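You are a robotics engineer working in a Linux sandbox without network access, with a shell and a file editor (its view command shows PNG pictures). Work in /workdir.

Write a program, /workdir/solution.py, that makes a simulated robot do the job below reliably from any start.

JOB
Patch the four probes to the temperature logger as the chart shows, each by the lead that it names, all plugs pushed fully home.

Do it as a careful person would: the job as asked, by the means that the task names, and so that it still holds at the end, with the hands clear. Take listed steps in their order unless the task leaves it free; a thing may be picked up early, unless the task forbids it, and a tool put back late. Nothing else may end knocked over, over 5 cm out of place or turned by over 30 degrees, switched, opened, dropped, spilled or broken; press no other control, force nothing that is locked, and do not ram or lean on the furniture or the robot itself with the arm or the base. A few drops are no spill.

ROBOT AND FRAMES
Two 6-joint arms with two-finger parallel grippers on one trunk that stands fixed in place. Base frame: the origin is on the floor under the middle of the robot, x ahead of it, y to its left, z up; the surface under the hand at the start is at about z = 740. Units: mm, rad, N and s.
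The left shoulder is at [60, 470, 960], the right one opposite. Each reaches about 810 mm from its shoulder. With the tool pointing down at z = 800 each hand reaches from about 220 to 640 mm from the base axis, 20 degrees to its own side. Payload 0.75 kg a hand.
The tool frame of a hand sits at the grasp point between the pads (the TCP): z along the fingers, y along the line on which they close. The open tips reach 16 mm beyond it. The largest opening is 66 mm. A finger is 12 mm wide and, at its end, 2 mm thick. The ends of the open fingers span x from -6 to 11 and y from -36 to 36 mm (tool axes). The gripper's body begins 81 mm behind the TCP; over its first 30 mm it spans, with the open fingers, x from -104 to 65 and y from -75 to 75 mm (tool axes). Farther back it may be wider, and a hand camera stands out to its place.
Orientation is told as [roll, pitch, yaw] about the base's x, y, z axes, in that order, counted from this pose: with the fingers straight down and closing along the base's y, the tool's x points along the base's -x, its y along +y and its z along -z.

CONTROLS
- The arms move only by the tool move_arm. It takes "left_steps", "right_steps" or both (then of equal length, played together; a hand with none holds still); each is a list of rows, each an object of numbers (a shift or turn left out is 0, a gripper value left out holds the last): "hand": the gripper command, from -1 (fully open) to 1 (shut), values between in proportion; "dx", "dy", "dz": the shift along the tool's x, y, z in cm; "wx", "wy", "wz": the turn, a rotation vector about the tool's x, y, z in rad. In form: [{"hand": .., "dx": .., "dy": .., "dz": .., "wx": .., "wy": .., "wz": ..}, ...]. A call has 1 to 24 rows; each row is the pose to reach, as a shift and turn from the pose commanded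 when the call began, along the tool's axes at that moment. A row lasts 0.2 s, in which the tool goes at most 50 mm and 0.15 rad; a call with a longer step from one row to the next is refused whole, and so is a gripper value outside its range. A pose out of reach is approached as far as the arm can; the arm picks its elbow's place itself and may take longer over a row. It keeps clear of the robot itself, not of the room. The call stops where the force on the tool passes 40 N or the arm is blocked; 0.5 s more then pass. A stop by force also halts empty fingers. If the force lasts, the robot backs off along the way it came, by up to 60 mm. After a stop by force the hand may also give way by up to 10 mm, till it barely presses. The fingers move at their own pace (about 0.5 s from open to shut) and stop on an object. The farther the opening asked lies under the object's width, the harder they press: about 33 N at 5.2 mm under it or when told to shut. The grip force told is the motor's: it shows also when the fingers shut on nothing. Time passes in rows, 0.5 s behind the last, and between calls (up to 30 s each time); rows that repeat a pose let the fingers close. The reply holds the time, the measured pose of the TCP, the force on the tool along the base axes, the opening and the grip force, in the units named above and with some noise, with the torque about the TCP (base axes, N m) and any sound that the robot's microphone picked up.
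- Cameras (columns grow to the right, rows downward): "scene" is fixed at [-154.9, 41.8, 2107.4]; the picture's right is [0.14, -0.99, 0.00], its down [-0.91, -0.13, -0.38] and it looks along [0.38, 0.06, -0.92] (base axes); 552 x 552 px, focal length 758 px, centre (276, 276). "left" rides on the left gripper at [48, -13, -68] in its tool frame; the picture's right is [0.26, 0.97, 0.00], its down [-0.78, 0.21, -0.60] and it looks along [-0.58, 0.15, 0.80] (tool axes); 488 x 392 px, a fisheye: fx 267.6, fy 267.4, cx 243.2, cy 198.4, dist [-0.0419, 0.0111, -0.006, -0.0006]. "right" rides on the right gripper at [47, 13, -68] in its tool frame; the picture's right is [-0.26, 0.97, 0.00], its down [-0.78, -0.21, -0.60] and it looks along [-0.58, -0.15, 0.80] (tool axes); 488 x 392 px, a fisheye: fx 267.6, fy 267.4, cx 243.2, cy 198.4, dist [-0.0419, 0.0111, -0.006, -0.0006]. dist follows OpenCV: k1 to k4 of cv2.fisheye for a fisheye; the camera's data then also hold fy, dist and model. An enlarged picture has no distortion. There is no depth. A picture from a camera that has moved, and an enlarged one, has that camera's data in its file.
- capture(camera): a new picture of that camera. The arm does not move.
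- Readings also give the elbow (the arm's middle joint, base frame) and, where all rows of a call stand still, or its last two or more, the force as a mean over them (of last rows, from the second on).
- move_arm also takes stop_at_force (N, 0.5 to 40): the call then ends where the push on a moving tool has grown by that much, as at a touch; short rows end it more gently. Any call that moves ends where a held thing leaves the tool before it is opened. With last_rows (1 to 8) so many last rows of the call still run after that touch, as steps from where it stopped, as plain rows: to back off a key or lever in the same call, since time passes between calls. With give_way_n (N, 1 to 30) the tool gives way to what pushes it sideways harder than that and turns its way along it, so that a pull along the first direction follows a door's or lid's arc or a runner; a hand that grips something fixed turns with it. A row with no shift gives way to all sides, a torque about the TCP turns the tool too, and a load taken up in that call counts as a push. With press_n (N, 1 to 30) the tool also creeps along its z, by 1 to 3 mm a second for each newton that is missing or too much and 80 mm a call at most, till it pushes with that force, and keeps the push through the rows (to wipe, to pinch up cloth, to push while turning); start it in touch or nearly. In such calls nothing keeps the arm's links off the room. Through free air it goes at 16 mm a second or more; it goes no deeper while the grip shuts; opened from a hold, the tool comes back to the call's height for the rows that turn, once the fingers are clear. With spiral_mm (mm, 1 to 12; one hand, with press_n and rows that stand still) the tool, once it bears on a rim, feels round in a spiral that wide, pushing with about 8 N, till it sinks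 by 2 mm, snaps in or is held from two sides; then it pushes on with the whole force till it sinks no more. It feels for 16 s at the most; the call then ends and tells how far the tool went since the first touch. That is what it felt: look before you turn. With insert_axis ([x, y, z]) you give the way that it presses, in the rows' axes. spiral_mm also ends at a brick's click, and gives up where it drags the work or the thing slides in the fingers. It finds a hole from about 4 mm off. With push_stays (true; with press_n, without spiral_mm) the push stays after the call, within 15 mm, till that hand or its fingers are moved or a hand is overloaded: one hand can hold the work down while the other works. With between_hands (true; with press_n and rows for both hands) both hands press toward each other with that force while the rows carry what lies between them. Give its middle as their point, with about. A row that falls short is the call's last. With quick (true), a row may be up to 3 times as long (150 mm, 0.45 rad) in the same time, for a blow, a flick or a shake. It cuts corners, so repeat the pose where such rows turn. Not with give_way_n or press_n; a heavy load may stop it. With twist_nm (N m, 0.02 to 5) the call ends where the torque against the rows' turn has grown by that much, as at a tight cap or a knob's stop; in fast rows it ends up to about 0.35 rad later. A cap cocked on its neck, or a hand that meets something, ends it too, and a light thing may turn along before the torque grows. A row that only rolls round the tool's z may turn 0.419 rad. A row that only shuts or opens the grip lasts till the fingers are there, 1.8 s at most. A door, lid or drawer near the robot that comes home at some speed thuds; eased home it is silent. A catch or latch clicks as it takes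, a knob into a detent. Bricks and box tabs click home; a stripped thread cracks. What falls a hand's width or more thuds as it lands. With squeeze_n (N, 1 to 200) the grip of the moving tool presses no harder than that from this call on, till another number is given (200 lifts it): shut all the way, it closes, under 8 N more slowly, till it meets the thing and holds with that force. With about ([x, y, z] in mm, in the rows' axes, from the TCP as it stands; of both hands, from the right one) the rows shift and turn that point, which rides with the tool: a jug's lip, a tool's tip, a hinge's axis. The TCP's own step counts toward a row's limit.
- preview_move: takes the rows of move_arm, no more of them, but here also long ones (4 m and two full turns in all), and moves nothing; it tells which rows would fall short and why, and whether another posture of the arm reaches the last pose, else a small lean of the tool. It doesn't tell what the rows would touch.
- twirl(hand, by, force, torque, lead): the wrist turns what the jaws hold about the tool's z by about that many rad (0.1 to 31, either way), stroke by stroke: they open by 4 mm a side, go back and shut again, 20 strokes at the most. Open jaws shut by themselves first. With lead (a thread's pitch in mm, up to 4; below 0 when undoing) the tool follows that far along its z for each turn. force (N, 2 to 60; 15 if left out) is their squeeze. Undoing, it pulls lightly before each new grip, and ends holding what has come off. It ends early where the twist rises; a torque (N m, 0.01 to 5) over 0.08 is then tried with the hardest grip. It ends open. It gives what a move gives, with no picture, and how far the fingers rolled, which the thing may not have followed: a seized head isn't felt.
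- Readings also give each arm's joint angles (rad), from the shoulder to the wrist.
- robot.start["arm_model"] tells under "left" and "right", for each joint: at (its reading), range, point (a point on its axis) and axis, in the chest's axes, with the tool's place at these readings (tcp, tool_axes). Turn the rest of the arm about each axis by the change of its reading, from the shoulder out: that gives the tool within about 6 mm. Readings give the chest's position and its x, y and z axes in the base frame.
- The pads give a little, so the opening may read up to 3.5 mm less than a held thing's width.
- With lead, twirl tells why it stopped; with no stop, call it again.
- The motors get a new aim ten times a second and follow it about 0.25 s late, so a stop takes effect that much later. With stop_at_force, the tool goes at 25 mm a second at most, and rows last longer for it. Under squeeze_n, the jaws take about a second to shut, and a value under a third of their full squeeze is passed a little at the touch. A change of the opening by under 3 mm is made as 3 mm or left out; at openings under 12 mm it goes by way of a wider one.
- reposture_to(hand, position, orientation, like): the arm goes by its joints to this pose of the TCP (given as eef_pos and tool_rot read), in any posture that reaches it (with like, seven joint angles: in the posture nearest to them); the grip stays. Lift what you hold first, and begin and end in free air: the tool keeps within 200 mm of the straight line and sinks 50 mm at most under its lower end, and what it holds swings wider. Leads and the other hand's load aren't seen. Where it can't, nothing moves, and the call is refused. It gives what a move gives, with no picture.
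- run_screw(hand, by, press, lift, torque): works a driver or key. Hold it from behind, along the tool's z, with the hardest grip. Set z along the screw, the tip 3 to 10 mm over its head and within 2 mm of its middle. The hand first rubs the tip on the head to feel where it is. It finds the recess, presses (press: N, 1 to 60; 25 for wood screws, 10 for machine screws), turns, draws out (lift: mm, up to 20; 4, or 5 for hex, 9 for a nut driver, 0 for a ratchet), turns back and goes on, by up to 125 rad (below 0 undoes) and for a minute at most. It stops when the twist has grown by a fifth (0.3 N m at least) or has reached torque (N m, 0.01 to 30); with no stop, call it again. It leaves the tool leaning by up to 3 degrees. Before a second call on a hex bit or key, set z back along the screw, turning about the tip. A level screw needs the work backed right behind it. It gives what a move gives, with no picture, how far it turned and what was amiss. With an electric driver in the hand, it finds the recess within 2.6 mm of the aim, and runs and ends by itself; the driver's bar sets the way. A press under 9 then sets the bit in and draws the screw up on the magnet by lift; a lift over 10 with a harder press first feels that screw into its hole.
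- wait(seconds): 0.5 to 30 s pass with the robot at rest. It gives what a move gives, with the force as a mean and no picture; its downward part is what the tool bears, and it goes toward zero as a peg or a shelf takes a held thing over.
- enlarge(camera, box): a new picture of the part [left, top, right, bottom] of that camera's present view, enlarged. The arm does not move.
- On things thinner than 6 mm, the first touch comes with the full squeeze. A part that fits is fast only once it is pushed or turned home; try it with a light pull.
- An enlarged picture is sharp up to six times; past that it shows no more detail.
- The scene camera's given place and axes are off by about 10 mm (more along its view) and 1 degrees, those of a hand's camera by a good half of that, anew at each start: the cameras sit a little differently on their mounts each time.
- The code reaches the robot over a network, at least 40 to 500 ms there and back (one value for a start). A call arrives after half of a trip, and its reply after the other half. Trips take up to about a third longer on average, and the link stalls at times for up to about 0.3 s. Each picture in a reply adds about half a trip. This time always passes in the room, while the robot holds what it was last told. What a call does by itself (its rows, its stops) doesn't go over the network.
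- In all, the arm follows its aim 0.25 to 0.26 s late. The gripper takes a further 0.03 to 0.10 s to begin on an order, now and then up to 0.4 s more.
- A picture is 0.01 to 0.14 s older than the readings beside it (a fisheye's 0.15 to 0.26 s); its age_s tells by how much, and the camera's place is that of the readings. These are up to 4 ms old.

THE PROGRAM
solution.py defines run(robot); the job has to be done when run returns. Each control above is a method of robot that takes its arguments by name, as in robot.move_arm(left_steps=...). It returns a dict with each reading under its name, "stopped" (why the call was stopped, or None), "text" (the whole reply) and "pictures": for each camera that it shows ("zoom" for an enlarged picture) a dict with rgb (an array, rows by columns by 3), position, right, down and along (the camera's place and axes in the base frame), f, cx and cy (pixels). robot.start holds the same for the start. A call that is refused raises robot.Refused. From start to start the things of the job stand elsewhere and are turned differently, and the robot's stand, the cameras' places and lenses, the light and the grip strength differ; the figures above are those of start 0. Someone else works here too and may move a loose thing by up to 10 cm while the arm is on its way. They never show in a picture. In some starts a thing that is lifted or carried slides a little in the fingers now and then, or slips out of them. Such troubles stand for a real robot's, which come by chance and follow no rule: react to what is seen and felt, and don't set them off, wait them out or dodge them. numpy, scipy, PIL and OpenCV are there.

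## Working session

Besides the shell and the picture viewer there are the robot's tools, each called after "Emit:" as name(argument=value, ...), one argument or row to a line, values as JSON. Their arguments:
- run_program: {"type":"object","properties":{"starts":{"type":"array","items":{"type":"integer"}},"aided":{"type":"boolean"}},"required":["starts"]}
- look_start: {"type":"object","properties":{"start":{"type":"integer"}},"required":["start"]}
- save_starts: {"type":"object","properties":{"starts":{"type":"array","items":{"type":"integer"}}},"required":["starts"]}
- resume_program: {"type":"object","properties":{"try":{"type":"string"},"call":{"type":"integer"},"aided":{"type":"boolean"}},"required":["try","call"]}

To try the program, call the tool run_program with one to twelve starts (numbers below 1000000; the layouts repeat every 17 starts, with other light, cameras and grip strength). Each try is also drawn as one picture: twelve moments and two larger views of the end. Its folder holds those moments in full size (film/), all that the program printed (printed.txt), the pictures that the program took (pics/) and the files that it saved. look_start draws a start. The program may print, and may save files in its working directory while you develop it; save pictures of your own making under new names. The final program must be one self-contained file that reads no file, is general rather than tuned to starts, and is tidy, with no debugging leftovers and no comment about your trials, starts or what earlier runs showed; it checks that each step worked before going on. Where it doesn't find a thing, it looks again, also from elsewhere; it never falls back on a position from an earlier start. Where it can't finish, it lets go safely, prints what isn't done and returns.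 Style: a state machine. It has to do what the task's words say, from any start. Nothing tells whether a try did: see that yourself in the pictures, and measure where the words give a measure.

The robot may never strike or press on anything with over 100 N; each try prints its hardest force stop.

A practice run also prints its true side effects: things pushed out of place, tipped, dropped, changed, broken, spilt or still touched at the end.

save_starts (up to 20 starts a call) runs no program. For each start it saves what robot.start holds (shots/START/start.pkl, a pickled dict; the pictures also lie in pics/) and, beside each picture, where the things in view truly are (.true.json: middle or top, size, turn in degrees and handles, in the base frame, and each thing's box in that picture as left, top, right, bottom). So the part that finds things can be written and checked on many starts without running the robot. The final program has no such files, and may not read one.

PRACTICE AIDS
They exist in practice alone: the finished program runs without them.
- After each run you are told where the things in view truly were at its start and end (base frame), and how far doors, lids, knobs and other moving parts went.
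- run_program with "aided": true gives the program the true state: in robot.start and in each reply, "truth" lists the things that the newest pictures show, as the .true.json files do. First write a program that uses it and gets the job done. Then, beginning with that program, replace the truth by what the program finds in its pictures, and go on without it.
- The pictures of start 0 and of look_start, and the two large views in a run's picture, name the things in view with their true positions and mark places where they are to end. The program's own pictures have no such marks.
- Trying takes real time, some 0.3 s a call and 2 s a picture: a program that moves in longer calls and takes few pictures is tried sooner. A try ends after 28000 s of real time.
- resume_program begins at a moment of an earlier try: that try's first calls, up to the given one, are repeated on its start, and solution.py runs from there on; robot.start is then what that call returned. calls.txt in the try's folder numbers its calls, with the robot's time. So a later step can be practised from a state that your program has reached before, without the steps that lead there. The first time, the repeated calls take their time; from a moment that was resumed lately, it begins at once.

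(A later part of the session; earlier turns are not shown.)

```bash
cd /workdir && cat src/z_run.py
```

```text
# --------------------------------------------------------------------------- the job

OPEN = FULL_GAP
HOLDING = (10.0, 15.8)      # the openings that the fingers read round one plug
HANDS_APART = 260.0
MOST_MISSES = 4             # of a plug where it lies, before its lead is drawn elsewhere
MOST_SETBACKS = 16          # for one plug
GIVE_UP = 80                # setbacks in all
BAD_PICTURE = (ValueError, IndexError, cv2.error)       # what a fit raises where a picture holds nothing to fit
SEATED = 9.2                # mm of pin in the socket, as seen; a plug that has not latched stands out farther
# Forces into the socket, to the left and upward: a plug that sticks is rocked as the push grows.
PUSHES = [(1, 0, 0), (3, 0, 0), (6, 0, 0), (10, 0, 0), (13, 0, 0), (16, 0, 0), (18, 0, 0), (19, 0, -4), (20, 0, -7),
          (21, 0, 5), (22, 4, 0), (23, -4, 0), (24, 0, -7), (26, 0, 8), (28, 0, 0), (30, 0, 0)]
# How a pin's aim shifts while it keeps missing its hole.
SEARCH = 0.9 * np.array([0 * Y, 0 * Y, Z, Y, -Y, -Z, 2 * Z, -2 * Z, 2 * Y, -2 * Y])


class State(Enum):
    CALIBRATE = auto()
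    FIND_BOXES = auto()
    READ_CHART = auto()
    MEASURE_SOCKETS = auto()
    SURVEY = auto()
    APPROACH = auto()
    GRIP = auto()
    LIFT = auto()
    BRING = auto()
    ALIGN = auto()
    PUSH = auto()
    RELEASE = auto()
    LAY_DOWN = auto()
    DRAG = auto()
    RECOVER = auto()
    INSPECT = auto()
    REGRIP = auto()
    FINISH = auto()
    DONE = auto()


class End:
    """One end of a lead, and the socket that it is meant for."""

    def __init__(self, colour, pale, index):
        self.colour, self.pale, self.index, self.side = colour, pale, index, 1 if pale else -1
        self.arm = self.box = None          # the arm that reaches the socket, and the box's pose as it reads it
        self.sightings = {}                 # by arm, where the plug was last seen lying
        self.holder = self.held = None      # the arm that has the plug, and the plug's pose in its tool, as seen
        self.twist = 0.0                    # how far it is rolled there about its pin, beyond that pose
        self.tilt, self.roll = TILT, 0.0    # how the hand leans, and is rolled about the pin, to put it in
        self.grip, self.failed_grips = None, []
        self.setbacks = self.misses = 0     # in all, and while trying to grip it where it lies now
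        self.blocked = 0                    # pushes in a row in which the pin missed its hole
        self.under = None                   # the colour of a cord that was seen to lie over it
        self.in_the_way = False             # to be moved aside before another lead is put in
        self.home = False

    def __str__(self):
        return f"the {self.colour} plug for socket {self.index + 1} of the {'probe box' if self.pale else 'logger'}"

    @property
    def socket(self):
        return self.box @ frame(socket_place(self.index) + SEARCH[self.blocked % len(SEARCH)])

    @property
    def gripped(self):
        """The plug's pose in the tool, less the error with which that hand's camera sees it."""
        return frame(-self.holder.bias) @ self.held

    @property
    def plug(self):
        return self.holder.pose @ self.gripped

    @property
    def tip(self):
        """The pin's tip in the socket's frame."""
        return apply(inv(self.socket) @ self.plug, PIN_TIP)

    def sighting(self, arm):
        """Where an arm has seen the plug lying, or else the other arm."""
        return self.sightings.get(arm, next(iter(self.sightings.values())))

    def tool_at(self, standoff, height=0.0):
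        """The hand's pose that holds the pin square before its socket."""
        return raised(before(self.socket, standoff, self.roll), height) @ inv(self.gripped)

    @property
    def place(self):
        """Roughly where the plug is, if that is known."""
        if self.holder:
            return self.plug[:3, 3]
        if self.home:
            return apply(self.socket, -PLUG_HALF[0] * X)
        return next((pose[:3, 3] for pose in self.sightings.values()), None)


class Job:
    """Each state is a method that returns the next state, or raises Setback."""

    def __init__(self, robot):
        self.robot = robot
        self.left, self.right = self.arms = Arm(robot, "left"), Arm(robot, "right")
        self.labels, self.maps = {}, {}
        self.ends = []                      # all eight
        self.picks = []                     # the (end, arm) still to be gripped for the lead in hand
        self.end = None                     # the one being worked on
        self.setbacks = 0                   # in all
        self.stalls = 0                     # setbacks since the work last got on
        self.inspections = 0

    def run(self, state=State.CALIBRATE):
        while state is not State.DONE:
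            log(state.name, self.end)
            try:
                state = getattr(self, state.name.lower())()
            except (Setback, self.robot.Refused, *BAD_PICTURE) as trouble:
                log("SETBACK", trouble)
                state = self.after_setback(state, trouble)

    def after_setback(self, state, trouble):
        print(f"{state.name.lower()}: {trouble}")
        self.setbacks += 1
        self.stalls += 1
        if state is State.FINISH:
            return State.DONE
        if state.value < State.SURVEY.value:
            again = State.CALIBRATE if state is State.CALIBRATE else State.FIND_BOXES
            return again if self.setbacks < 5 else State.FINISH
        if self.end:
            self.end.setbacks += 1
            self.end.misses += state in (State.APPROACH, State.GRIP)
        if self.setbacks >= GIVE_UP:        # what the hands hold is then laid down
            for end in self.ends:
                end.setbacks = MOST_SETBACKS
        return State.RECOVER if self.setbacks < GIVE_UP + 6 else State.FINISH

    def other(self, arm):
        return self.right if arm is self.left else self.left

    def mate(self, end):
        return next(mate for mate in self.ends if mate.colour == end.colour and mate is not end)

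    def in_hand(self):
        return [end for end in self.ends if end.holder]

    def perch(self, arm, variant=0):
        """Where an arm waits, high over its half of the table, which its camera then overlooks."""
        x, y = arm.boxes[arm.side > 0].pose[:2, 3] if arm.boxes else (500, 70 + arm.side * 150)
        forward, outward = ((0, 0), (70, -90), (40, 110), (-30, -60))[variant % 4]
        return lookout(arm, np.array([max(x - 255 + forward, 185), y + arm.side * (100 + outward), 1130]), 0.12)

    # ---- getting to know the bench

    def calibrate(self):
        """Find out how each camera sits on its hand, by the look of the fingers."""
        best = {arm: 0.0 for arm in self.arms}
        for x, y in ((280, 400), (250, 300), (330, 480)):
            arms = [arm for arm in self.arms if best[arm] < 0.9]
            if arms:
                go({arm: [tool_pose([x, arm.side * y, 940])] for arm in arms}, gap=50)
            for arm in arms:
                view = arm.look(apply(arm.pose, finger_outline(arm.gap)[:, 0]), 10)
                fit = fit_fingers(view)
                log("fingers", arm.name, fit.found.mean(), (inv(fit.pose) @ view.pose)[:3, 3])
                if fit.found.mean() > best[arm]:
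                    best[arm], arm.fix = fit.found.mean(), inv(arm.mount) @ inv(fit.pose) @ view.pose
                    note("fix", (arm.name, arm.fix))
        if min(best.values()) < 0.55:
            raise Setback("a camera does not show its fingers clearly")
        return State.FIND_BOXES

    def locate_box(self, arm, pale, guesses):
        """Look for a box at each guess in turn, and for its labels if they are not known yet."""
        for x, y in guesses:
            for _ in range(3):
                arm.go(lookout(arm, np.array([x - 160 + 15 * self.setbacks, y, 1000]), 0.55), gap=OPEN)
                rough = find_socket_row(arm.look(grid([x - 70, x + 70], [y - 200, y + 200], [780]), 15), pale)
                view = arm.look(apply(rough, grid([0], [-112, 112], [-12, 38])))
                fit = fit_sockets(view, rough, pale, [0.05] * 3 + [15] * 3, 2.5)
                box, rings = Box(fit.pose, pale), fit.found.sum() / len(socket_outline(0, pale))
                log("box", arm.name, pale, fit.pose[:3, 3], rings)
                if rings > 3.3:
                    self.labels[pale] = self.labels.get(pale) or label_shapes(view, box)
                    if self.labels[pale]:
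                        return box
                if rings < 1.5:
                    break
                x, y = fit.pose[:2, 3]
        return None

    def find_boxes(self):
        self.labels = {}
        for arm in self.arms:
            if arm.boxes:
                self.withdraw(arm)
        for arm in self.arms:
            pale, middle = arm.side > 0, 80 + arm.side * 160
            box = self.locate_box(arm, pale, [(510, middle + shift) for shift in (0, 150, -150)])
            if box is None:
                raise Setback(f"the {'probe box' if pale else 'logger'} is not to be seen")
            arm.boxes[pale] = box
            arm.go(self.perch(arm, 2))
        for arm in self.arms:
            known = self.other(arm).boxes[arm.side < 0]
            arm.boxes[known.pale] = self.locate_box(arm, known.pale, [known.pose[:2, 3]]) or known
            arm.go(self.perch(arm, 2))
        return State.READ_CHART

    def read_chart(self):
        middle = np.mean([box.pose[:3, 3] for box in self.left.boxes.values()], 0)
        for arm, aside, tilt in product(self.arms, (70, -40, 170), (1.1, 1.25)):
            arm.go(lookout(arm, np.array([middle[0] - 140, middle[1] + arm.side * aside, 1090]), tilt))
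            view = arm.look(grid([middle[0] + 230], middle[1] + np.array([-330, 380]), [800, 1020]))
            rows = find_chart_rows(view)
            if rows:
                corners = on_chart(rows[1], (-1.2, 1.7), (-0.8, 3.6)).reshape(-1, 2)
                view = arm.look(view.eye + 500 * view.rays(corners))
            patches = read_chart(view, [self.labels[True], self.labels[False]])
            arm.go(self.perch(arm, 2))
            if patches:
                print("chart:", ", ".join(f"probe {a + 1} - {name} - CH {b + 1}" for name, (a, b) in patches.items()))
                self.ends = [End(colour, pale, index) for colour, sockets in patches.items()
                             for pale, index in zip((True, False), sockets)]
                return State.MEASURE_SOCKETS
        raise Setback("the chart cannot be read")

    def measure_sockets(self):
        """Give each socket an arm that reaches it, and let that arm see it from where it will work."""
        for end in self.ends:
            ways = []
            for arm, tilt in product(self.arms, TILTS[1:]):
                socket = arm.boxes[end.pale].socket(end.index)
                roll = insertion_roll(arm, frame(8 * X) @ socket, end.pale, as_carried(ALONG, tilt))
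                if roll is not None:
                    ways.append((abs(roll) + 0.5 * (arm.side != end.side) + tilt, arm, tilt, roll))
            if not ways:
                raise Setback(f"no arm reaches the socket of {end}")
            _, end.arm, end.tilt, end.roll = min(ways, key=lambda way: way[0])
            end.box = end.arm.boxes[end.pale].pose
        for arm in self.arms:
            for end in sorted((end for end in self.ends if end.arm is arm), key=lambda end: -end.socket[1, 3]):
                arm.go(raised(before(end.socket, 40, end.roll), 15) @ grip_pose(tilt=end.tilt), gap=OPEN)
                view = arm.look(apply(end.socket, grid([0], [-PITCH, PITCH], [0])), 22)
                steps = np.arange(-25, 25.1, 1.0)
                _, rough = best_shift(view, 100 * np.log(view.rgb + 30), socket_outline(end.index, end.pale), end.box,
                                      grid([-5, 0, 5], steps, steps), 0.8 * pixel_scale(view, end.socket[:3, 3]))
                near = [index for index in range(4) if abs(index - end.index) < 2]
                fit = fit_sockets(view, rough, end.pale, [0.03] * 3 + [8] * 3, 2, near)
                log("socket", end, arm.name, end.roll, (fit.pose - end.box)[:3, 3], np.degrees(rotvec(fit.pose)), fit.found.mean(), len(fit.found))
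                if fit.found.mean() < 0.7:
                    raise Setback(f"the socket of {end} is not to be seen")
                end.box = fit.pose
            arm.go(self.perch(arm))
        return State.SURVEY

    # ---- taking up a lead

    def map_table(self, arms, variant):
        """Look at the table from above and note where each loose plug lies."""
        go({arm: [self.perch(arm, variant)] for arm in arms}, gap=OPEN)
        for arm in arms:
            face, y = arm.boxes[arm.side > 0].pose[0, 3], arm.pose[1, 3]
            views = [arm.look(grid([face - 310, face + 40], y + half, [TABLE_Z]))
                     for half in np.array([(-280, 15), (-15, 280)])]
            self.maps[arm] = TableMap(views, (face - 370, y - 340), (face + 140, y + 340), arm.table + 7,
                                      arm.boxes.values())
        for colour in COLOURS:
            lead = [end for end in self.ends if end.colour == colour]
            loose = [end for end in lead if not end.home and not end.holder]
            found = []
            plugs = [(arm, plug) for arm in arms for plug in self.maps[arm].plugs(colour)]
            for arm, (pose, _) in sorted(plugs, key=lambda seen: -seen[1].score):
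                sight = unit(pose[:3, 3] - self.maps[arm].eye)
                if any(norm(np.cross(sight, end.place - pose[:3, 3])) < 40 for end in lead if end not in loose):
                    continue
                same = [seen for seen in found if any(gap_between(pose, other)[0] < 50 for other in seen.values())]
                if same:
                    same[0].setdefault(arm, pose)
                else:
                    found.append({arm: pose})
            found = sorted(found[:len(loose)], key=lambda seen: -next(iter(seen.values()))[1, 3])
            if len(found) == 1 and len(loose) == 2:
                found = found + [{}] if next(iter(found[0].values()))[1, 0] > 0 else [{}] + found
            for end, seen in zip(loose, found + [{}, {}]):
                end.sightings = seen

    def grip_for(self, end, arm, **more):
        """The best grip of an arm on a plug where it was last seen; None if it is out of sight or reach."""
        if not end.sightings:
            return None
        boxes = {**arm.boxes, **{near.pale: Box(near.box, near.pale) for near in self.ends if near.arm is arm}}
        seated = [boxes[other.pale].plug_in(other.index) for other in self.ends if other.home]

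        @lru_cache(maxsize=None)
        def suits(along, tilt):
            return arm is not end.arm or insertion_roll(arm, end.socket, end.pale, as_carried(along, tilt)) is not None

        return plan_grip(arm, end.sighting(arm), end.side, [*boxes.values(), *seated], suits, **more)
< truncated lines 298-473 >
...oor + 25]
        room = 220 if any(self.would_hook(end) for end in low) else 85
        for end in held:
            arm, plug = end.holder, end.plug
            away, first, rises = way_out(arm, plug[:3, 3], room), arm.aim, [np.zeros(3)]
            if end in low:
                slack = -6 * plug[:3, 0]
                starts = [frame(shift) @ backed(arm.aim, back) for shift in (slack, 0 * X) for back in (25, 12)]
                first = first_easy(arm, starts + [raised(arm.aim, 15), frame(15 * (unit(away) + Z)) @ arm.aim])
                rises = [slack + 45 * Z, slack + 25 * Z]
            outs = [frame(share * away + rise) @ first for share in (1, 0.6) for rise in rises]
            routes[arm] = [first, first_easy(arm, outs + [first], otherwise=first)]
        log("room", room)
        if routes:
            go(routes, step=15)
        return State.BRING

    # ---- putting a plug in

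    def see_held(self, end, loose, view=None):
        """Find the plug in the fingers anew. Returns whether it was made out."""
        arm = end.holder
        if arm.gap < HOLDING[0]:
            raise Setback(f"{end} has slipped out")
        view = view or arm.look(end.plug[:3, 3], 30)
        held = end.held @ turn(end.twist * X)
        fit = fit_held_plug(view, end.colour, held, loose)
        if not loose and gap_between(fit.pose, view.tool @ held)[0] > 1:
            fit = fit_held_plug(view, end.colour, held, True)
        log("held", apply(inv(view.tool) @ fit.pose, [0, 0, 0]), grip_figures(frame(-arm.bias) @ inv(view.tool) @ fit.pose) * [1, 1, 57.3], untwisted(inv(view.tool) @ fit.pose)[1], arm.gap)
        if not made_out(view, end.colour, fit):
            return False
        end.held, end.twist = untwisted(inv(view.tool) @ fit.pose)
        return True

    def see_socket(self, end, loose):
        """Find the held plug and its socket in one picture. Returns whether the plug was made out."""
        view = end.arm.look([end.socket[:3, 3], apply(end.plug, -PIN_TIP)], 16)
        if not self.see_held(end, loose, view):
            return False
        plug = view.tool @ end.held @ turn(end.twist * X)
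        fit = fit_ring_past_plug(view, end.box, end.pale, end.index, plug, 5 if loose else 2)
        log("ring", (fit.pose - end.box)[:3, 3], fit.found.mean(), len(fit.found))
        if fit.found.sum() >= 14 and fit.found.mean() > 0.5:
            end.box = fit.pose
        log("tip", end.tip, np.degrees(rotvec(inv(before(end.socket, 0, end.roll)) @ end.plug)), "F", end.arm.force)
        return True

    def ready(self, end):
        """Whether a plug lies so in the hand that this hand can put it in; sets the roll for that."""
        if end.holder is not end.arm or end.setbacks >= MOST_SETBACKS or not well_held(end.gripped):
            return False
        roll = insertion_roll(end.arm, end.socket, end.pale, end.gripped)
        end.roll = end.roll if roll is None else roll
        return roll is not None

    def bring(self):
        """Carry one plug to above its socket, while the other hand holds the other end nearby."""
        held = self.in_hand()
        if not held:
            return State.SURVEY
        ready = [end for end in held if self.see_held(end, True) and self.ready(end)]
        if not ready or self.stalls > 3:
            self.end = max(held, key=lambda end: end.setbacks)
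            return State.LAY_DOWN
        self.end = end = ready[0]
        routes = {mate.holder: [self.waiting_pose(mate, end)] for mate in held if mate is not end}
        go({end.arm: [end.tool_at(25, 45)], **routes}, step=22)
        return State.ALIGN

    def waiting_pose(self, mate, end):
        """Where a hand holds one plug of a lead while the other one is put in."""
        side = mate.holder.side
        apart = max(HANDS_APART - side * (mate.socket - end.socket)[1, 3], 0)
        plugs = [frame([0, side * (apart + more), 40]) @ before(mate.socket, standoff, roll)
                 for more in (0, 50, 100, 150) for standoff in (60, 100, 140, 180, 220) for roll in (0, mate.roll)]
        spans = [gap_between(plug, before(end.socket, 0))[0] for plug in plugs]
        return first_easy(mate.holder, (plug @ inv(mate.held) for plug, span in zip(plugs, spans)
                                        if span <= max(MOST_APART, spans[0])))

    def align(self):
        """Bring the pin square before the hole: forward and downward only, with a look after each step."""
        end, arm = self.end, self.end.arm
        arm.go(end.tool_at(24, 1), step=15)
        if not self.see_socket(end, True) or not self.ready(end):
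            raise Setback(f"{end} has shifted in the fingers")
        for standoff, height in ((14, 2), (8, 0.7), (4.5, 0), (2, 0)):
            arm.creep(end.tool_at(standoff, height), apply(end.gripped, PIN_TIP), end.socket[:3, 0])
            if not self.see_socket(end, False) or not well_held(end.gripped):
                raise Setback(f"{end} has shifted in the fingers")
            if end.tip[0] > -6.5 and norm(end.tip[1:]) < 0.9:
                break
        if norm(end.tip[1:]) > 2:
            raise Setback(f"{end} does not line up with its socket")
        return State.PUSH

    def press(self, end, start, depth, force):
        """From the pose start, aim the pin so deep into its socket, with a force in the socket's axes."""
        axes, pin = end.socket[:3, :3], apply(end.gripped, PIN_TIP)
        target = frame(apply(end.socket, [depth, 0, 0.3]) - apply(start, pin)) @ start
        reply = end.arm.press(target, pin, axes[:, 0] * np.sign(force[0]), axes @ force)
        log("press", depth, force, end.tip, end.arm.force, reply.get("heard"), reply["stopped"])
        return reply

    def push(self):
        """Push along the pin, harder and harder, till the plug snaps home."""
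        end, arm = self.end, self.end.arm
        start, snapped = arm.pose, False
        for force in PUSHES:
            reply = self.press(end, start, np.clip(end.tip[0] + 3, 3, PIN_LENGTH), force)
            snapped = "snap" in str(reply.get("heard"))
            if snapped or reply["stopped"] or (force[0] >= 10 and end.tip[0] < 3):
                break
        reached = end.tip[0]
        if not reply["stopped"]:
            snapped |= "snap" in str(self.press(end, start, reached, (0, 0, 0)).get("heard"))
        if self.see_socket(end, False) and end.tip[0] > 5.5:
            end.blocked = 0
            error = (end.tip - PIN_LENGTH * X) * [snapped, 1, 1]    # the hole shows where the pin truly is
            if norm(error) < 4.5:
                arm.bias = arm.bias + arm.pose[:3, :3].T @ end.socket[:3, :3] @ error * 1.3 / max(norm(error), 2.5)
            log("bias", arm.name, arm.bias)
        if snapped and end.tip[0] > 6:
            return State.RELEASE
        if reached < 3:
            if end.tip[0] > max(reached, 0) + 1.5:      # the pin slid into its hole as the push eased
                return State.PUSH
            end.blocked += 1
            if end.blocked % 2:
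                self.pull_out(end)
                return State.BRING
        raise Setback(f"{end} did not go home")

    def pull_out(self, end):
        """Draw a plug that is in or at its socket straight back."""
        start = end.arm.pose
        for force in range(2, 33, 3):
            if end.tip[0] < -1:
                break
            self.press(end, start, end.tip[0] - 5, (-force, 0, 0))
        self.press(end, start, -18, (0, 0, 0))

    def release(self):
        end, arm = self.end, self.end.arm
        end.home, end.holder, end.sightings, self.end, self.stalls = True, None, {}, None, 0
        for other in self.ends:
            if end.colour in (other.colour, other.under):
                other.misses = 0
        arm.set_gap(28)
        arm.go(first_easy(arm, (backed(arm.aim, back) for back in (45, 30))), step=15)
        self.withdraw(arm)
        return State.BRING

    def withdraw(self, arm):
        """Take an empty hand up and away."""
        ups = [frame([-back, 0, up]) @ arm.aim for up in (70, 40, 0) for back in (20, 50, 0, -30)]
        arm.go(first_easy(arm, ups, otherwise=arm.aim), self.perch(arm))

    # ---- when things go otherwise

    def lay_down(self):
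        """Put a plug on a free spot of the table, to be gripped anew."""
        end, arm = self.end, self.end.holder
        clutter = [table_map.clutter(end.colour) for table_map in self.maps.values()]
        plugs = [other.sighting(arm)[:3, 3] for other in self.ends if other.sightings and other.colour != end.colour]
        tool = free_spot(arm, end, self.mate(end), np.concatenate(clutter), plugs) @ inv(end.held)
        route = [raised(tool, 30), raised(tool, 18)]
        if end.plug[2, 3] < arm.floor + 25:
            route.insert(0, first_easy(arm, (backed(arm.aim, back) for back in (28, 15)), otherwise=arm.aim))
        arm.go(*route, step=18)
        arm.creep(raised(tool, 2), end.held[:3, 3], X)
        log("laid", end.plug[:3, 3], arm.force)
        end.setbacks += 1
        self.let_go(arm)
        self.end, self.stalls = None, 0
        return State.LIFT

    def drag(self):
        """Draw a lead along by its cord, to bring out a plug that cannot be seen or gripped where it is."""
        end, start = self.end, self.mate(self.end).place
        end.misses, end.failed_grips = 0, []
        start = apply(end.socket, -LEAD_LENGTH * end.side * Y) if start is None else start
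        arms = sorted(self.arms[::end.side], key=lambda arm: arm not in end.sightings)
        grips = ((arm, cord_grip(arm, self.maps[arm].cord_spots(end.colour, start))) for arm in arms)
        arm, grip = next((grip for grip in grips if grip[1]), (None, None))
        if grip:
            place, way = grip[0][:3, 3], grip[0][:3, 0]
            self.hover(arm, grip[1], 60)
            close = TableMap([arm.look(place, 60)], place[:2] - 70, place[:2] + 70, arm.floor - 5, arm.boxes.values())
            spots = close.cord_spots(end.colour, start)
            grip = cord_grip(arm, sorted(spots, key=lambda spot: norm(spot[:3, 3] - place)))
        if not grip:
            raise Setback(f"the cord of {end} is nowhere to be gripped")
        spot, tool = grip
        arm.go(raised(tool, 18), gap=24)
        for height in range(6, -16, -2):
            arm.creep(raised(tool, height), TIP_Z * Z, tool[:3, 0])
            log("down", height, (arm.pose - tool)[:3, 3], arm.force)
            if arm.pose[2, 3] > tool[2, 3] + height + 1.2 and arm.force[2] > 6:
                break
        arm.set_gap(0)
        log("cord gap", arm.gap)
        if not 0.3 < arm.gap < 3 * CORD_RADIUS:
            raise Setback(f"the fingers did not close on the cord of {end} alone")
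        pull = 80 * way + way_out(arm, spot[:3, 3] + 80 * way, 170)
        pose = first_easy(arm, (frame(share * pull + 12 * Z) @ arm.pose for share in (1, 0.7, 0.4)))
        arm.go(raised(arm.pose, 12), pose, step=12)
        end.setbacks += 1
        self.let_go(arm)
        return State.SURVEY

    def let_go(self, arm):
        for end in self.in_hand():
            if end.holder is arm:
                end.holder, end.sightings = None, {arm: end.plug}
        arm.set_gap(max(arm.gap, 27))
        arm.go(first_easy(arm, (backed(arm.aim, 40), raised(arm.aim, 30)), otherwise=arm.aim), step=15)
        self.withdraw(arm)

    def recover(self):
        """Take stock of what the hands still hold, and go on from there."""
        self.end = None
        for arm in self.arms:
            end = next((end for end in self.in_hand() if end.holder is arm), None)
            if end is None or arm.gap < HOLDING[0] or self.stalls > 5:
                if arm.aim[2, 3] < 1000:
                    self.let_go(arm)
            elif end.arm is arm and end.tip[0] > -8 and norm(end.tip[1:]) < 20:
                self.pull_out(end)
        if self.picks and self.in_hand() and self.stalls < 4 and self.picks[0][0].misses < MOST_MISSES:
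            self.map_table([self.picks[0][1]], self.stalls - 1)
            return State.APPROACH
        if self.picks:
            self.picks, self.stalls = [], 0
        return State.LIFT

    # ---- checking the work

    def seated_depth(self, end):
        """How deep a plug's pin is in its socket, seen with the hand above it; None if it is not there."""
        view = end.arm.look(apply(end.socket, -16 * X), 36)
        plug = before(end.socket, -PIN_LENGTH, end.roll + end.twist)
        end.box = fit_ring_past_plug(view, end.box, end.pale, end.index, plug, 6).pose
        fit, out = fit_seated_plug(view, end.colour, before(end.socket, -PIN_LENGTH, end.roll + end.twist))
        return PIN_LENGTH - out if made_out(view, end.colour, fit) else None

    def inspect(self):
        """Look at every plug once more, since one lead can drag at another."""
        self.inspections += 1
        if self.inspections > 6:
            return State.FINISH
        for arm in self.arms:
            ends = [end for end in self.ends if end.home and end.arm is arm]
            for end in sorted(ends, key=lambda end: -end.socket[1, 3]):
                self.hover(arm, before(end.socket, -PIN_LENGTH, end.roll) @ grip_pose(tilt=end.tilt), 45)
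                depth = self.seated_depth(end)
                log("inspect", end, depth)
                if depth is None or depth < SEATED:
                    print(f"inspect: {end} is not home")
                    end.home = False
                    if depth is not None:
                        self.end, end.sightings = end, {arm: before(end.socket, -depth, end.roll)}
                        return State.REGRIP
            self.withdraw(arm)
        again = any(not end.home and end.setbacks < MOST_SETBACKS for end in self.ends)
        return State.SURVEY if again else State.FINISH

    def regrip(self):
        """Take hold of a plug that is only partly in its socket."""
        end, arm = self.end, self.end.arm
        plug = end.sightings[arm]
        arm.set_gap(28)
        for back in (17, 0):
            arm.creep(backed(plug @ grip_pose(tilt=end.tilt), back), TIP_Z * Z, plug[:3, 0])
        held = frame(arm.bias) @ inv(arm.pose) @ plug
        arm.set_gap(0)
        end.holder, (end.held, end.twist) = arm, between_pads(held, arm.gap)
        if not self.see_held(end, True):
            raise Setback(f"{end} is not to be made out in the fingers")
        return State.PUSH

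    def finish(self):
        undone = [str(end) for end in self.ends if not end.home] if self.ends else ["all four leads"]
        print("not done: " + "; ".join(undone) if undone else "all eight plugs are home")
        for arm in self.arms:
            if arm.aim[2, 3] < 1000:
                try:
                    self.let_go(arm)
                except (Setback, self.robot.Refused) as trouble:
                    print(f"not done: drawing back the {arm.name} hand ({trouble})")
        return State.DONE


def run(robot):
    Job(robot).run()
```

```bash
cd /workdir && sed -n 295,480p src/z_run.py
```

```text
            return arm is not end.arm or insertion_roll(arm, end.socket, end.pale, as_carried(along, tilt)) is not None

        return plan_grip(arm, end.sighting(arm), end.side, [*boxes.values(), *seated], suits, **more)

    def hands_for(self, ends):
        """Pairs of a plug and an arm that can grip it, each arm once at most."""
        picks = []
        for end in ends:
            first = end.arm if self.mate(end).home else self.arms[end.side < 0]
            free = [arm for arm in (first, self.other(first)) if arm not in [pick[1] for pick in picks]]
            picks += [(end, arm) for arm in free if self.grip_for(end, arm)][:1]
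        return picks

    def loop(self, arm, colour):
        """Where a lead will lie once it is in its sockets, as an arm reads it."""
        sockets = [arm.boxes[end.pale].socket(end.index) for end in self.ends if end.colour == colour]
        return loop_between(sockets[0][:3, 3], sockets[1][:3, 3])

    def lies_under(self, end, colour):
        """Whether a loose plug would be hard to get at once another lead is in; near a box the hand needs more room."""
        arm = self.arms[end.side < 0]
        if end.colour == colour or not end.sightings:
            return False
        place = end.sighting(arm)[:3, 3]
        room = norm((self.loop(arm, colour) - place)[:, :2], axis=1).min()
        return room < np.interp(arm.clearance(place[None]), (CRAMPED - 10, CRAMPED + 10, 2 * CRAMPED), (125, 55, 36))

    def rank(self, colour, loose):
        """First comes a lead that is not buried, then one that is begun, lies on top, covers no plug, is far ahead."""
        lead, others = [end for end in self.ends if end.colour == colour], {end.colour for end in loose} - {colour}
        above = sum(any(table_map.lies_over(other, colour) for table_map in self.maps.values()) for other in others)
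        return (max(end.setbacks for end in lead) // 8, any(end.under in others for end in lead),
                not any(end.home for end in lead), above, sum(self.lies_under(end, colour) for end in loose),
                -max([end.place[0] for end in lead if end.sightings], default=0))

    def survey(self):
        """Choose the next lead, and the hands that take its plugs or first move one that is in its way."""
        self.end, self.stalls, self.picks = None, 0, []
        loose = [end for end in self.ends if not end.home and end.setbacks < MOST_SETBACKS]
        if not loose:
            return State.INSPECT
        for variant in range(4):
            self.map_table(self.arms, variant)
            log("seen", [(end.colour[0], end.side, end.place.round() if end.sightings else None) for end in loose])
            colour = min(sorted({end.colour for end in loose}), key=lambda colour: self.rank(colour, loose))
            log("ranks", [(c[0], *map(int, self.rank(c, loose)[:5])) for c in {end.colour for end in loose}])
            lead = [end for end in loose if end.colour == colour]
            if all(end.sightings for end in lead):
                break
        for end in loose:
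            end.in_the_way = end.setbacks < 3 and self.lies_under(end, colour)
        for end in lead:
            if end.misses >= MOST_MISSES or not any(self.grip_for(end, arm) for arm in self.arms):
                self.end = end
                return State.DRAG
        self.picks = self.hands_for([end for end in loose if end.in_the_way])[:1] or self.hands_for(lead)
        return State.APPROACH

    def see_lying(self, arm, end, span, depth):
        """Find a lying plug anew, about where it was last seen. Returns the hand's pose for its grip."""
        plug = end.sighting(arm)
        for span in (span, span + 9):
            view = arm.look(plug[:3, 3], 26 + 2 * span)
            fit = fit_lying_plug(view, end.colour, plug, span, depth)
            log("lying", fit.pose[:3, 3], np.degrees(Rotation.from_matrix(fit.pose[:3, :3]).as_euler("xyz")))
            if made_out(view, end.colour, fit):
                end.sightings = {arm: fit.pose}
                self.check_uncovered(end, view, fit.pose)
                return levelled(fit.pose) @ end.grip.tool
        raise Setback(f"{end} is no longer where it was")

    def check_uncovered(self, end, view, pose):
        """A cord that is gripped along with a plug would be pulled out of its socket."""
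        end.under = crossing_cord(view, end.colour, pose)
        if end.under and end.setbacks < MOST_SETBACKS / 2:
            end.misses = MOST_MISSES
            raise Setback(f"the {end.under} cord lies over {end}")

    def hover(self, arm, tool, distance=HOVER):
        """Come down from above to a place back along the fingers from a grip."""
        pose = first_easy(arm, (backed(tool, share * distance) for share in (1, 0.75, 0.5)), WIDE)
        route = [first_easy(arm, (raised(pose, up) for up in (70, 35, 0)), WIDE), pose]
        if gap_between(arm.aim, pose)[1] < 0.6 and gap_between(arm.aim, pose)[0] < 100:
            route = [pose]
        elif arm.aim[2, 3] < route[0][2, 3]:
            route = [first_easy(arm, (raised(arm.aim, up) for up in (70, 35, 0)))] + route
        arm.go(*route, gap=WIDE)

    def approach(self):
        """Look at a plug and what lies round it from close by, and plan the grip."""
        end, arm = self.picks[0]
        self.end, end.grip = end, self.grip_for(end, arm)
        if end.grip is None:
            raise Setback(f"{end} is out of sight or reach")
        plug = end.sighting(arm)
        self.hover(arm, levelled(plug) @ end.grip.tool)
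        view = arm.look(plug[:3, 3], 65)
        nearby = TableMap([view], plug[:2, 3] - 110, plug[:2, 3] + 110, plug[2, 3], arm.boxes.values(), 6)
        seen = nearby.plugs(end.colour)
        if not seen:
            raise Setback(f"{end} is no longer where it was")
        end.sightings = {arm: min(seen, key=lambda sighting: gap_between(sighting.pose, plug)[0]).pose}
        self.see_lying(arm, end, 5, 14)
        error, plug = (end.sighting(arm) - plug)[:3, 3], end.sighting(arm)
        if norm(error) < 45:    # from high above, the table looks a little shifted
            self.maps[arm].corner += error
        around = TableMap([view], plug[:2, 3] - 45, plug[:2, 3] + 45, plug[2, 3] - 4, arm.boxes.values())
        clutter = around.clutter(end.colour), around.lumps(end.colour)
        end.grip = self.grip_for(end, arm, clutter=clutter, shun=end.failed_grips)
        if end.grip is None or end.grip.cost > MOST_COST:
            end.misses = MOST_MISSES
            raise Setback(f"{end} cannot be gripped where it lies")
        tool = levelled(plug) @ end.grip.tool
        log("grip", apply(end.grip.tool, TIP_Z * Z), Rotation.from_matrix(end.grip.tool[:3, :3] @ DOWN).as_euler("ZXY") * 57.3, end.grip.gap, end.grip.cost, arm.clearance(plug[None, :3, 3]))
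        if gap_between(arm.aim, tool)[1] > 0.35:
            self.hover(arm, tool)
            tool = self.see_lying(arm, end, 14, 8)
        arm.go(backed(tool, 42))
        return State.GRIP

    def grip(self):
        """Lower the fingers round a plug, looking on the way, and close them."""
        end, arm = self.picks[0]
        grip, tips = end.grip, TIP_Z * Z
        tool = self.see_lying(arm, end, 9, 5)
        arm.set_gap(grip.gap)
        for back in (18, 16, 14.5):
            arm.creep(backed(tool, back), tips, arm.pose[:3, 2])
            tool = self.see_lying(arm, end, 6, 2)
            log("off", apply(inv(tool) @ arm.pose, tips) - tips)
            if abs(apply(inv(tool) @ arm.pose, tips)[1]) < 0.7 * (grip.gap - grip.snug) / 2:
                break
        plug = end.sighting(arm)
        end.failed_grips.append(grip.tool)
        if grip.rise > 0.7:
            arm.creep(backed(tool, grip.rise + 1), tips, plug[:3, 0])
            log("pre", apply(inv(tool) @ arm.pose, tips) - tips, arm.force)
            arm.set_gap(grip.snug)
        arm.creep(tool, tips, plug[:3, 0])
        log("at", apply(inv(tool) @ arm.pose, tips) - tips, arm.force)
        held = inv(arm.pose) @ plug
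        arm.set_gap(0)
        log("gap", arm.gap)
        if arm.gap > HOLDING[0]:
            self.check_uncovered(end, arm.look(plug[:3, 3], 30), arm.pose @ between_pads(held, arm.gap)[0])
        out = way_out(arm, plug[:3, 3])
        if arm.gap > CORD_RADIUS and (out[0] > 20 or arm.clearance(plug[None, :3, 3]) < CRAMPED - 10):
            slides = (frame(share * out + 3 * Z) @ arm.aim for share in (1, 0.6, 0.3))
            arm.go(first_easy(arm, slides, otherwise=arm.aim), step=10)     # there it is easier to take if it slips
            log("slid", arm.gap, arm.force)
            end.misses, end.failed_grips = 0, []
        if grip.by_boot:
            raise Setback(f"{end} had to be drawn away from the box first")
        if not HOLDING[0] < arm.gap < HOLDING[1]:
            raise Setback(f"the fingers did not close on {end} alone")
        end.holder, (end.held, end.twist) = arm, between_pads(held, arm.gap)
        arm.floor, end.failed_grips, end.misses, self.stalls = plug[2, 3], [], 0, 0
        self.picks.pop(0)
        self.see_held(end, True)
        if grip.flipped or end.in_the_way:
            self.picks = []
            return State.LAY_DOWN
        return State.APPROACH if self.picks else State.LIFT

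    def would_hook(self, end):
        """Whether a held plug's cord runs close under a seated plug that it has to be carried past."""
        here, there = end.place, self.mate(end).place
        if there is None:
            return False
        for x, y, _ in (other.socket[:3, 3] for other in self.ends if other.home and other.colour != end.colour):
            share = (y - here[1]) / (there[1] - here[1])
            if (y - here[1]) * (end.socket[1, 3] - y) > 0 and here[0] + share * (there[0] - here[0]) > x - 90:
                return True
        return False

    def lift(self):
        """Raise the held plugs clear of the boxes and the stand, and draw their cord out from under other leads."""
        held, routes = self.in_hand(), {}
        low = [end for end in held if end.plug[2, 3] < end.holder.floor + 25]
        room = 220 if any(self.would_hook(end) for end in low) else 85
        for end in held:
            arm, plug = end.holder, end.plug
            away, first, rises = way_out(arm, plug[:3, 3], room), arm.aim, [np.zeros(3)]
            if end in low:
                slack = -6 * plug[:3, 0]
                starts = [frame(shift) @ backed(arm.aim, back) for shift in (slack, 0 * X) for back in (25, 12)]
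```

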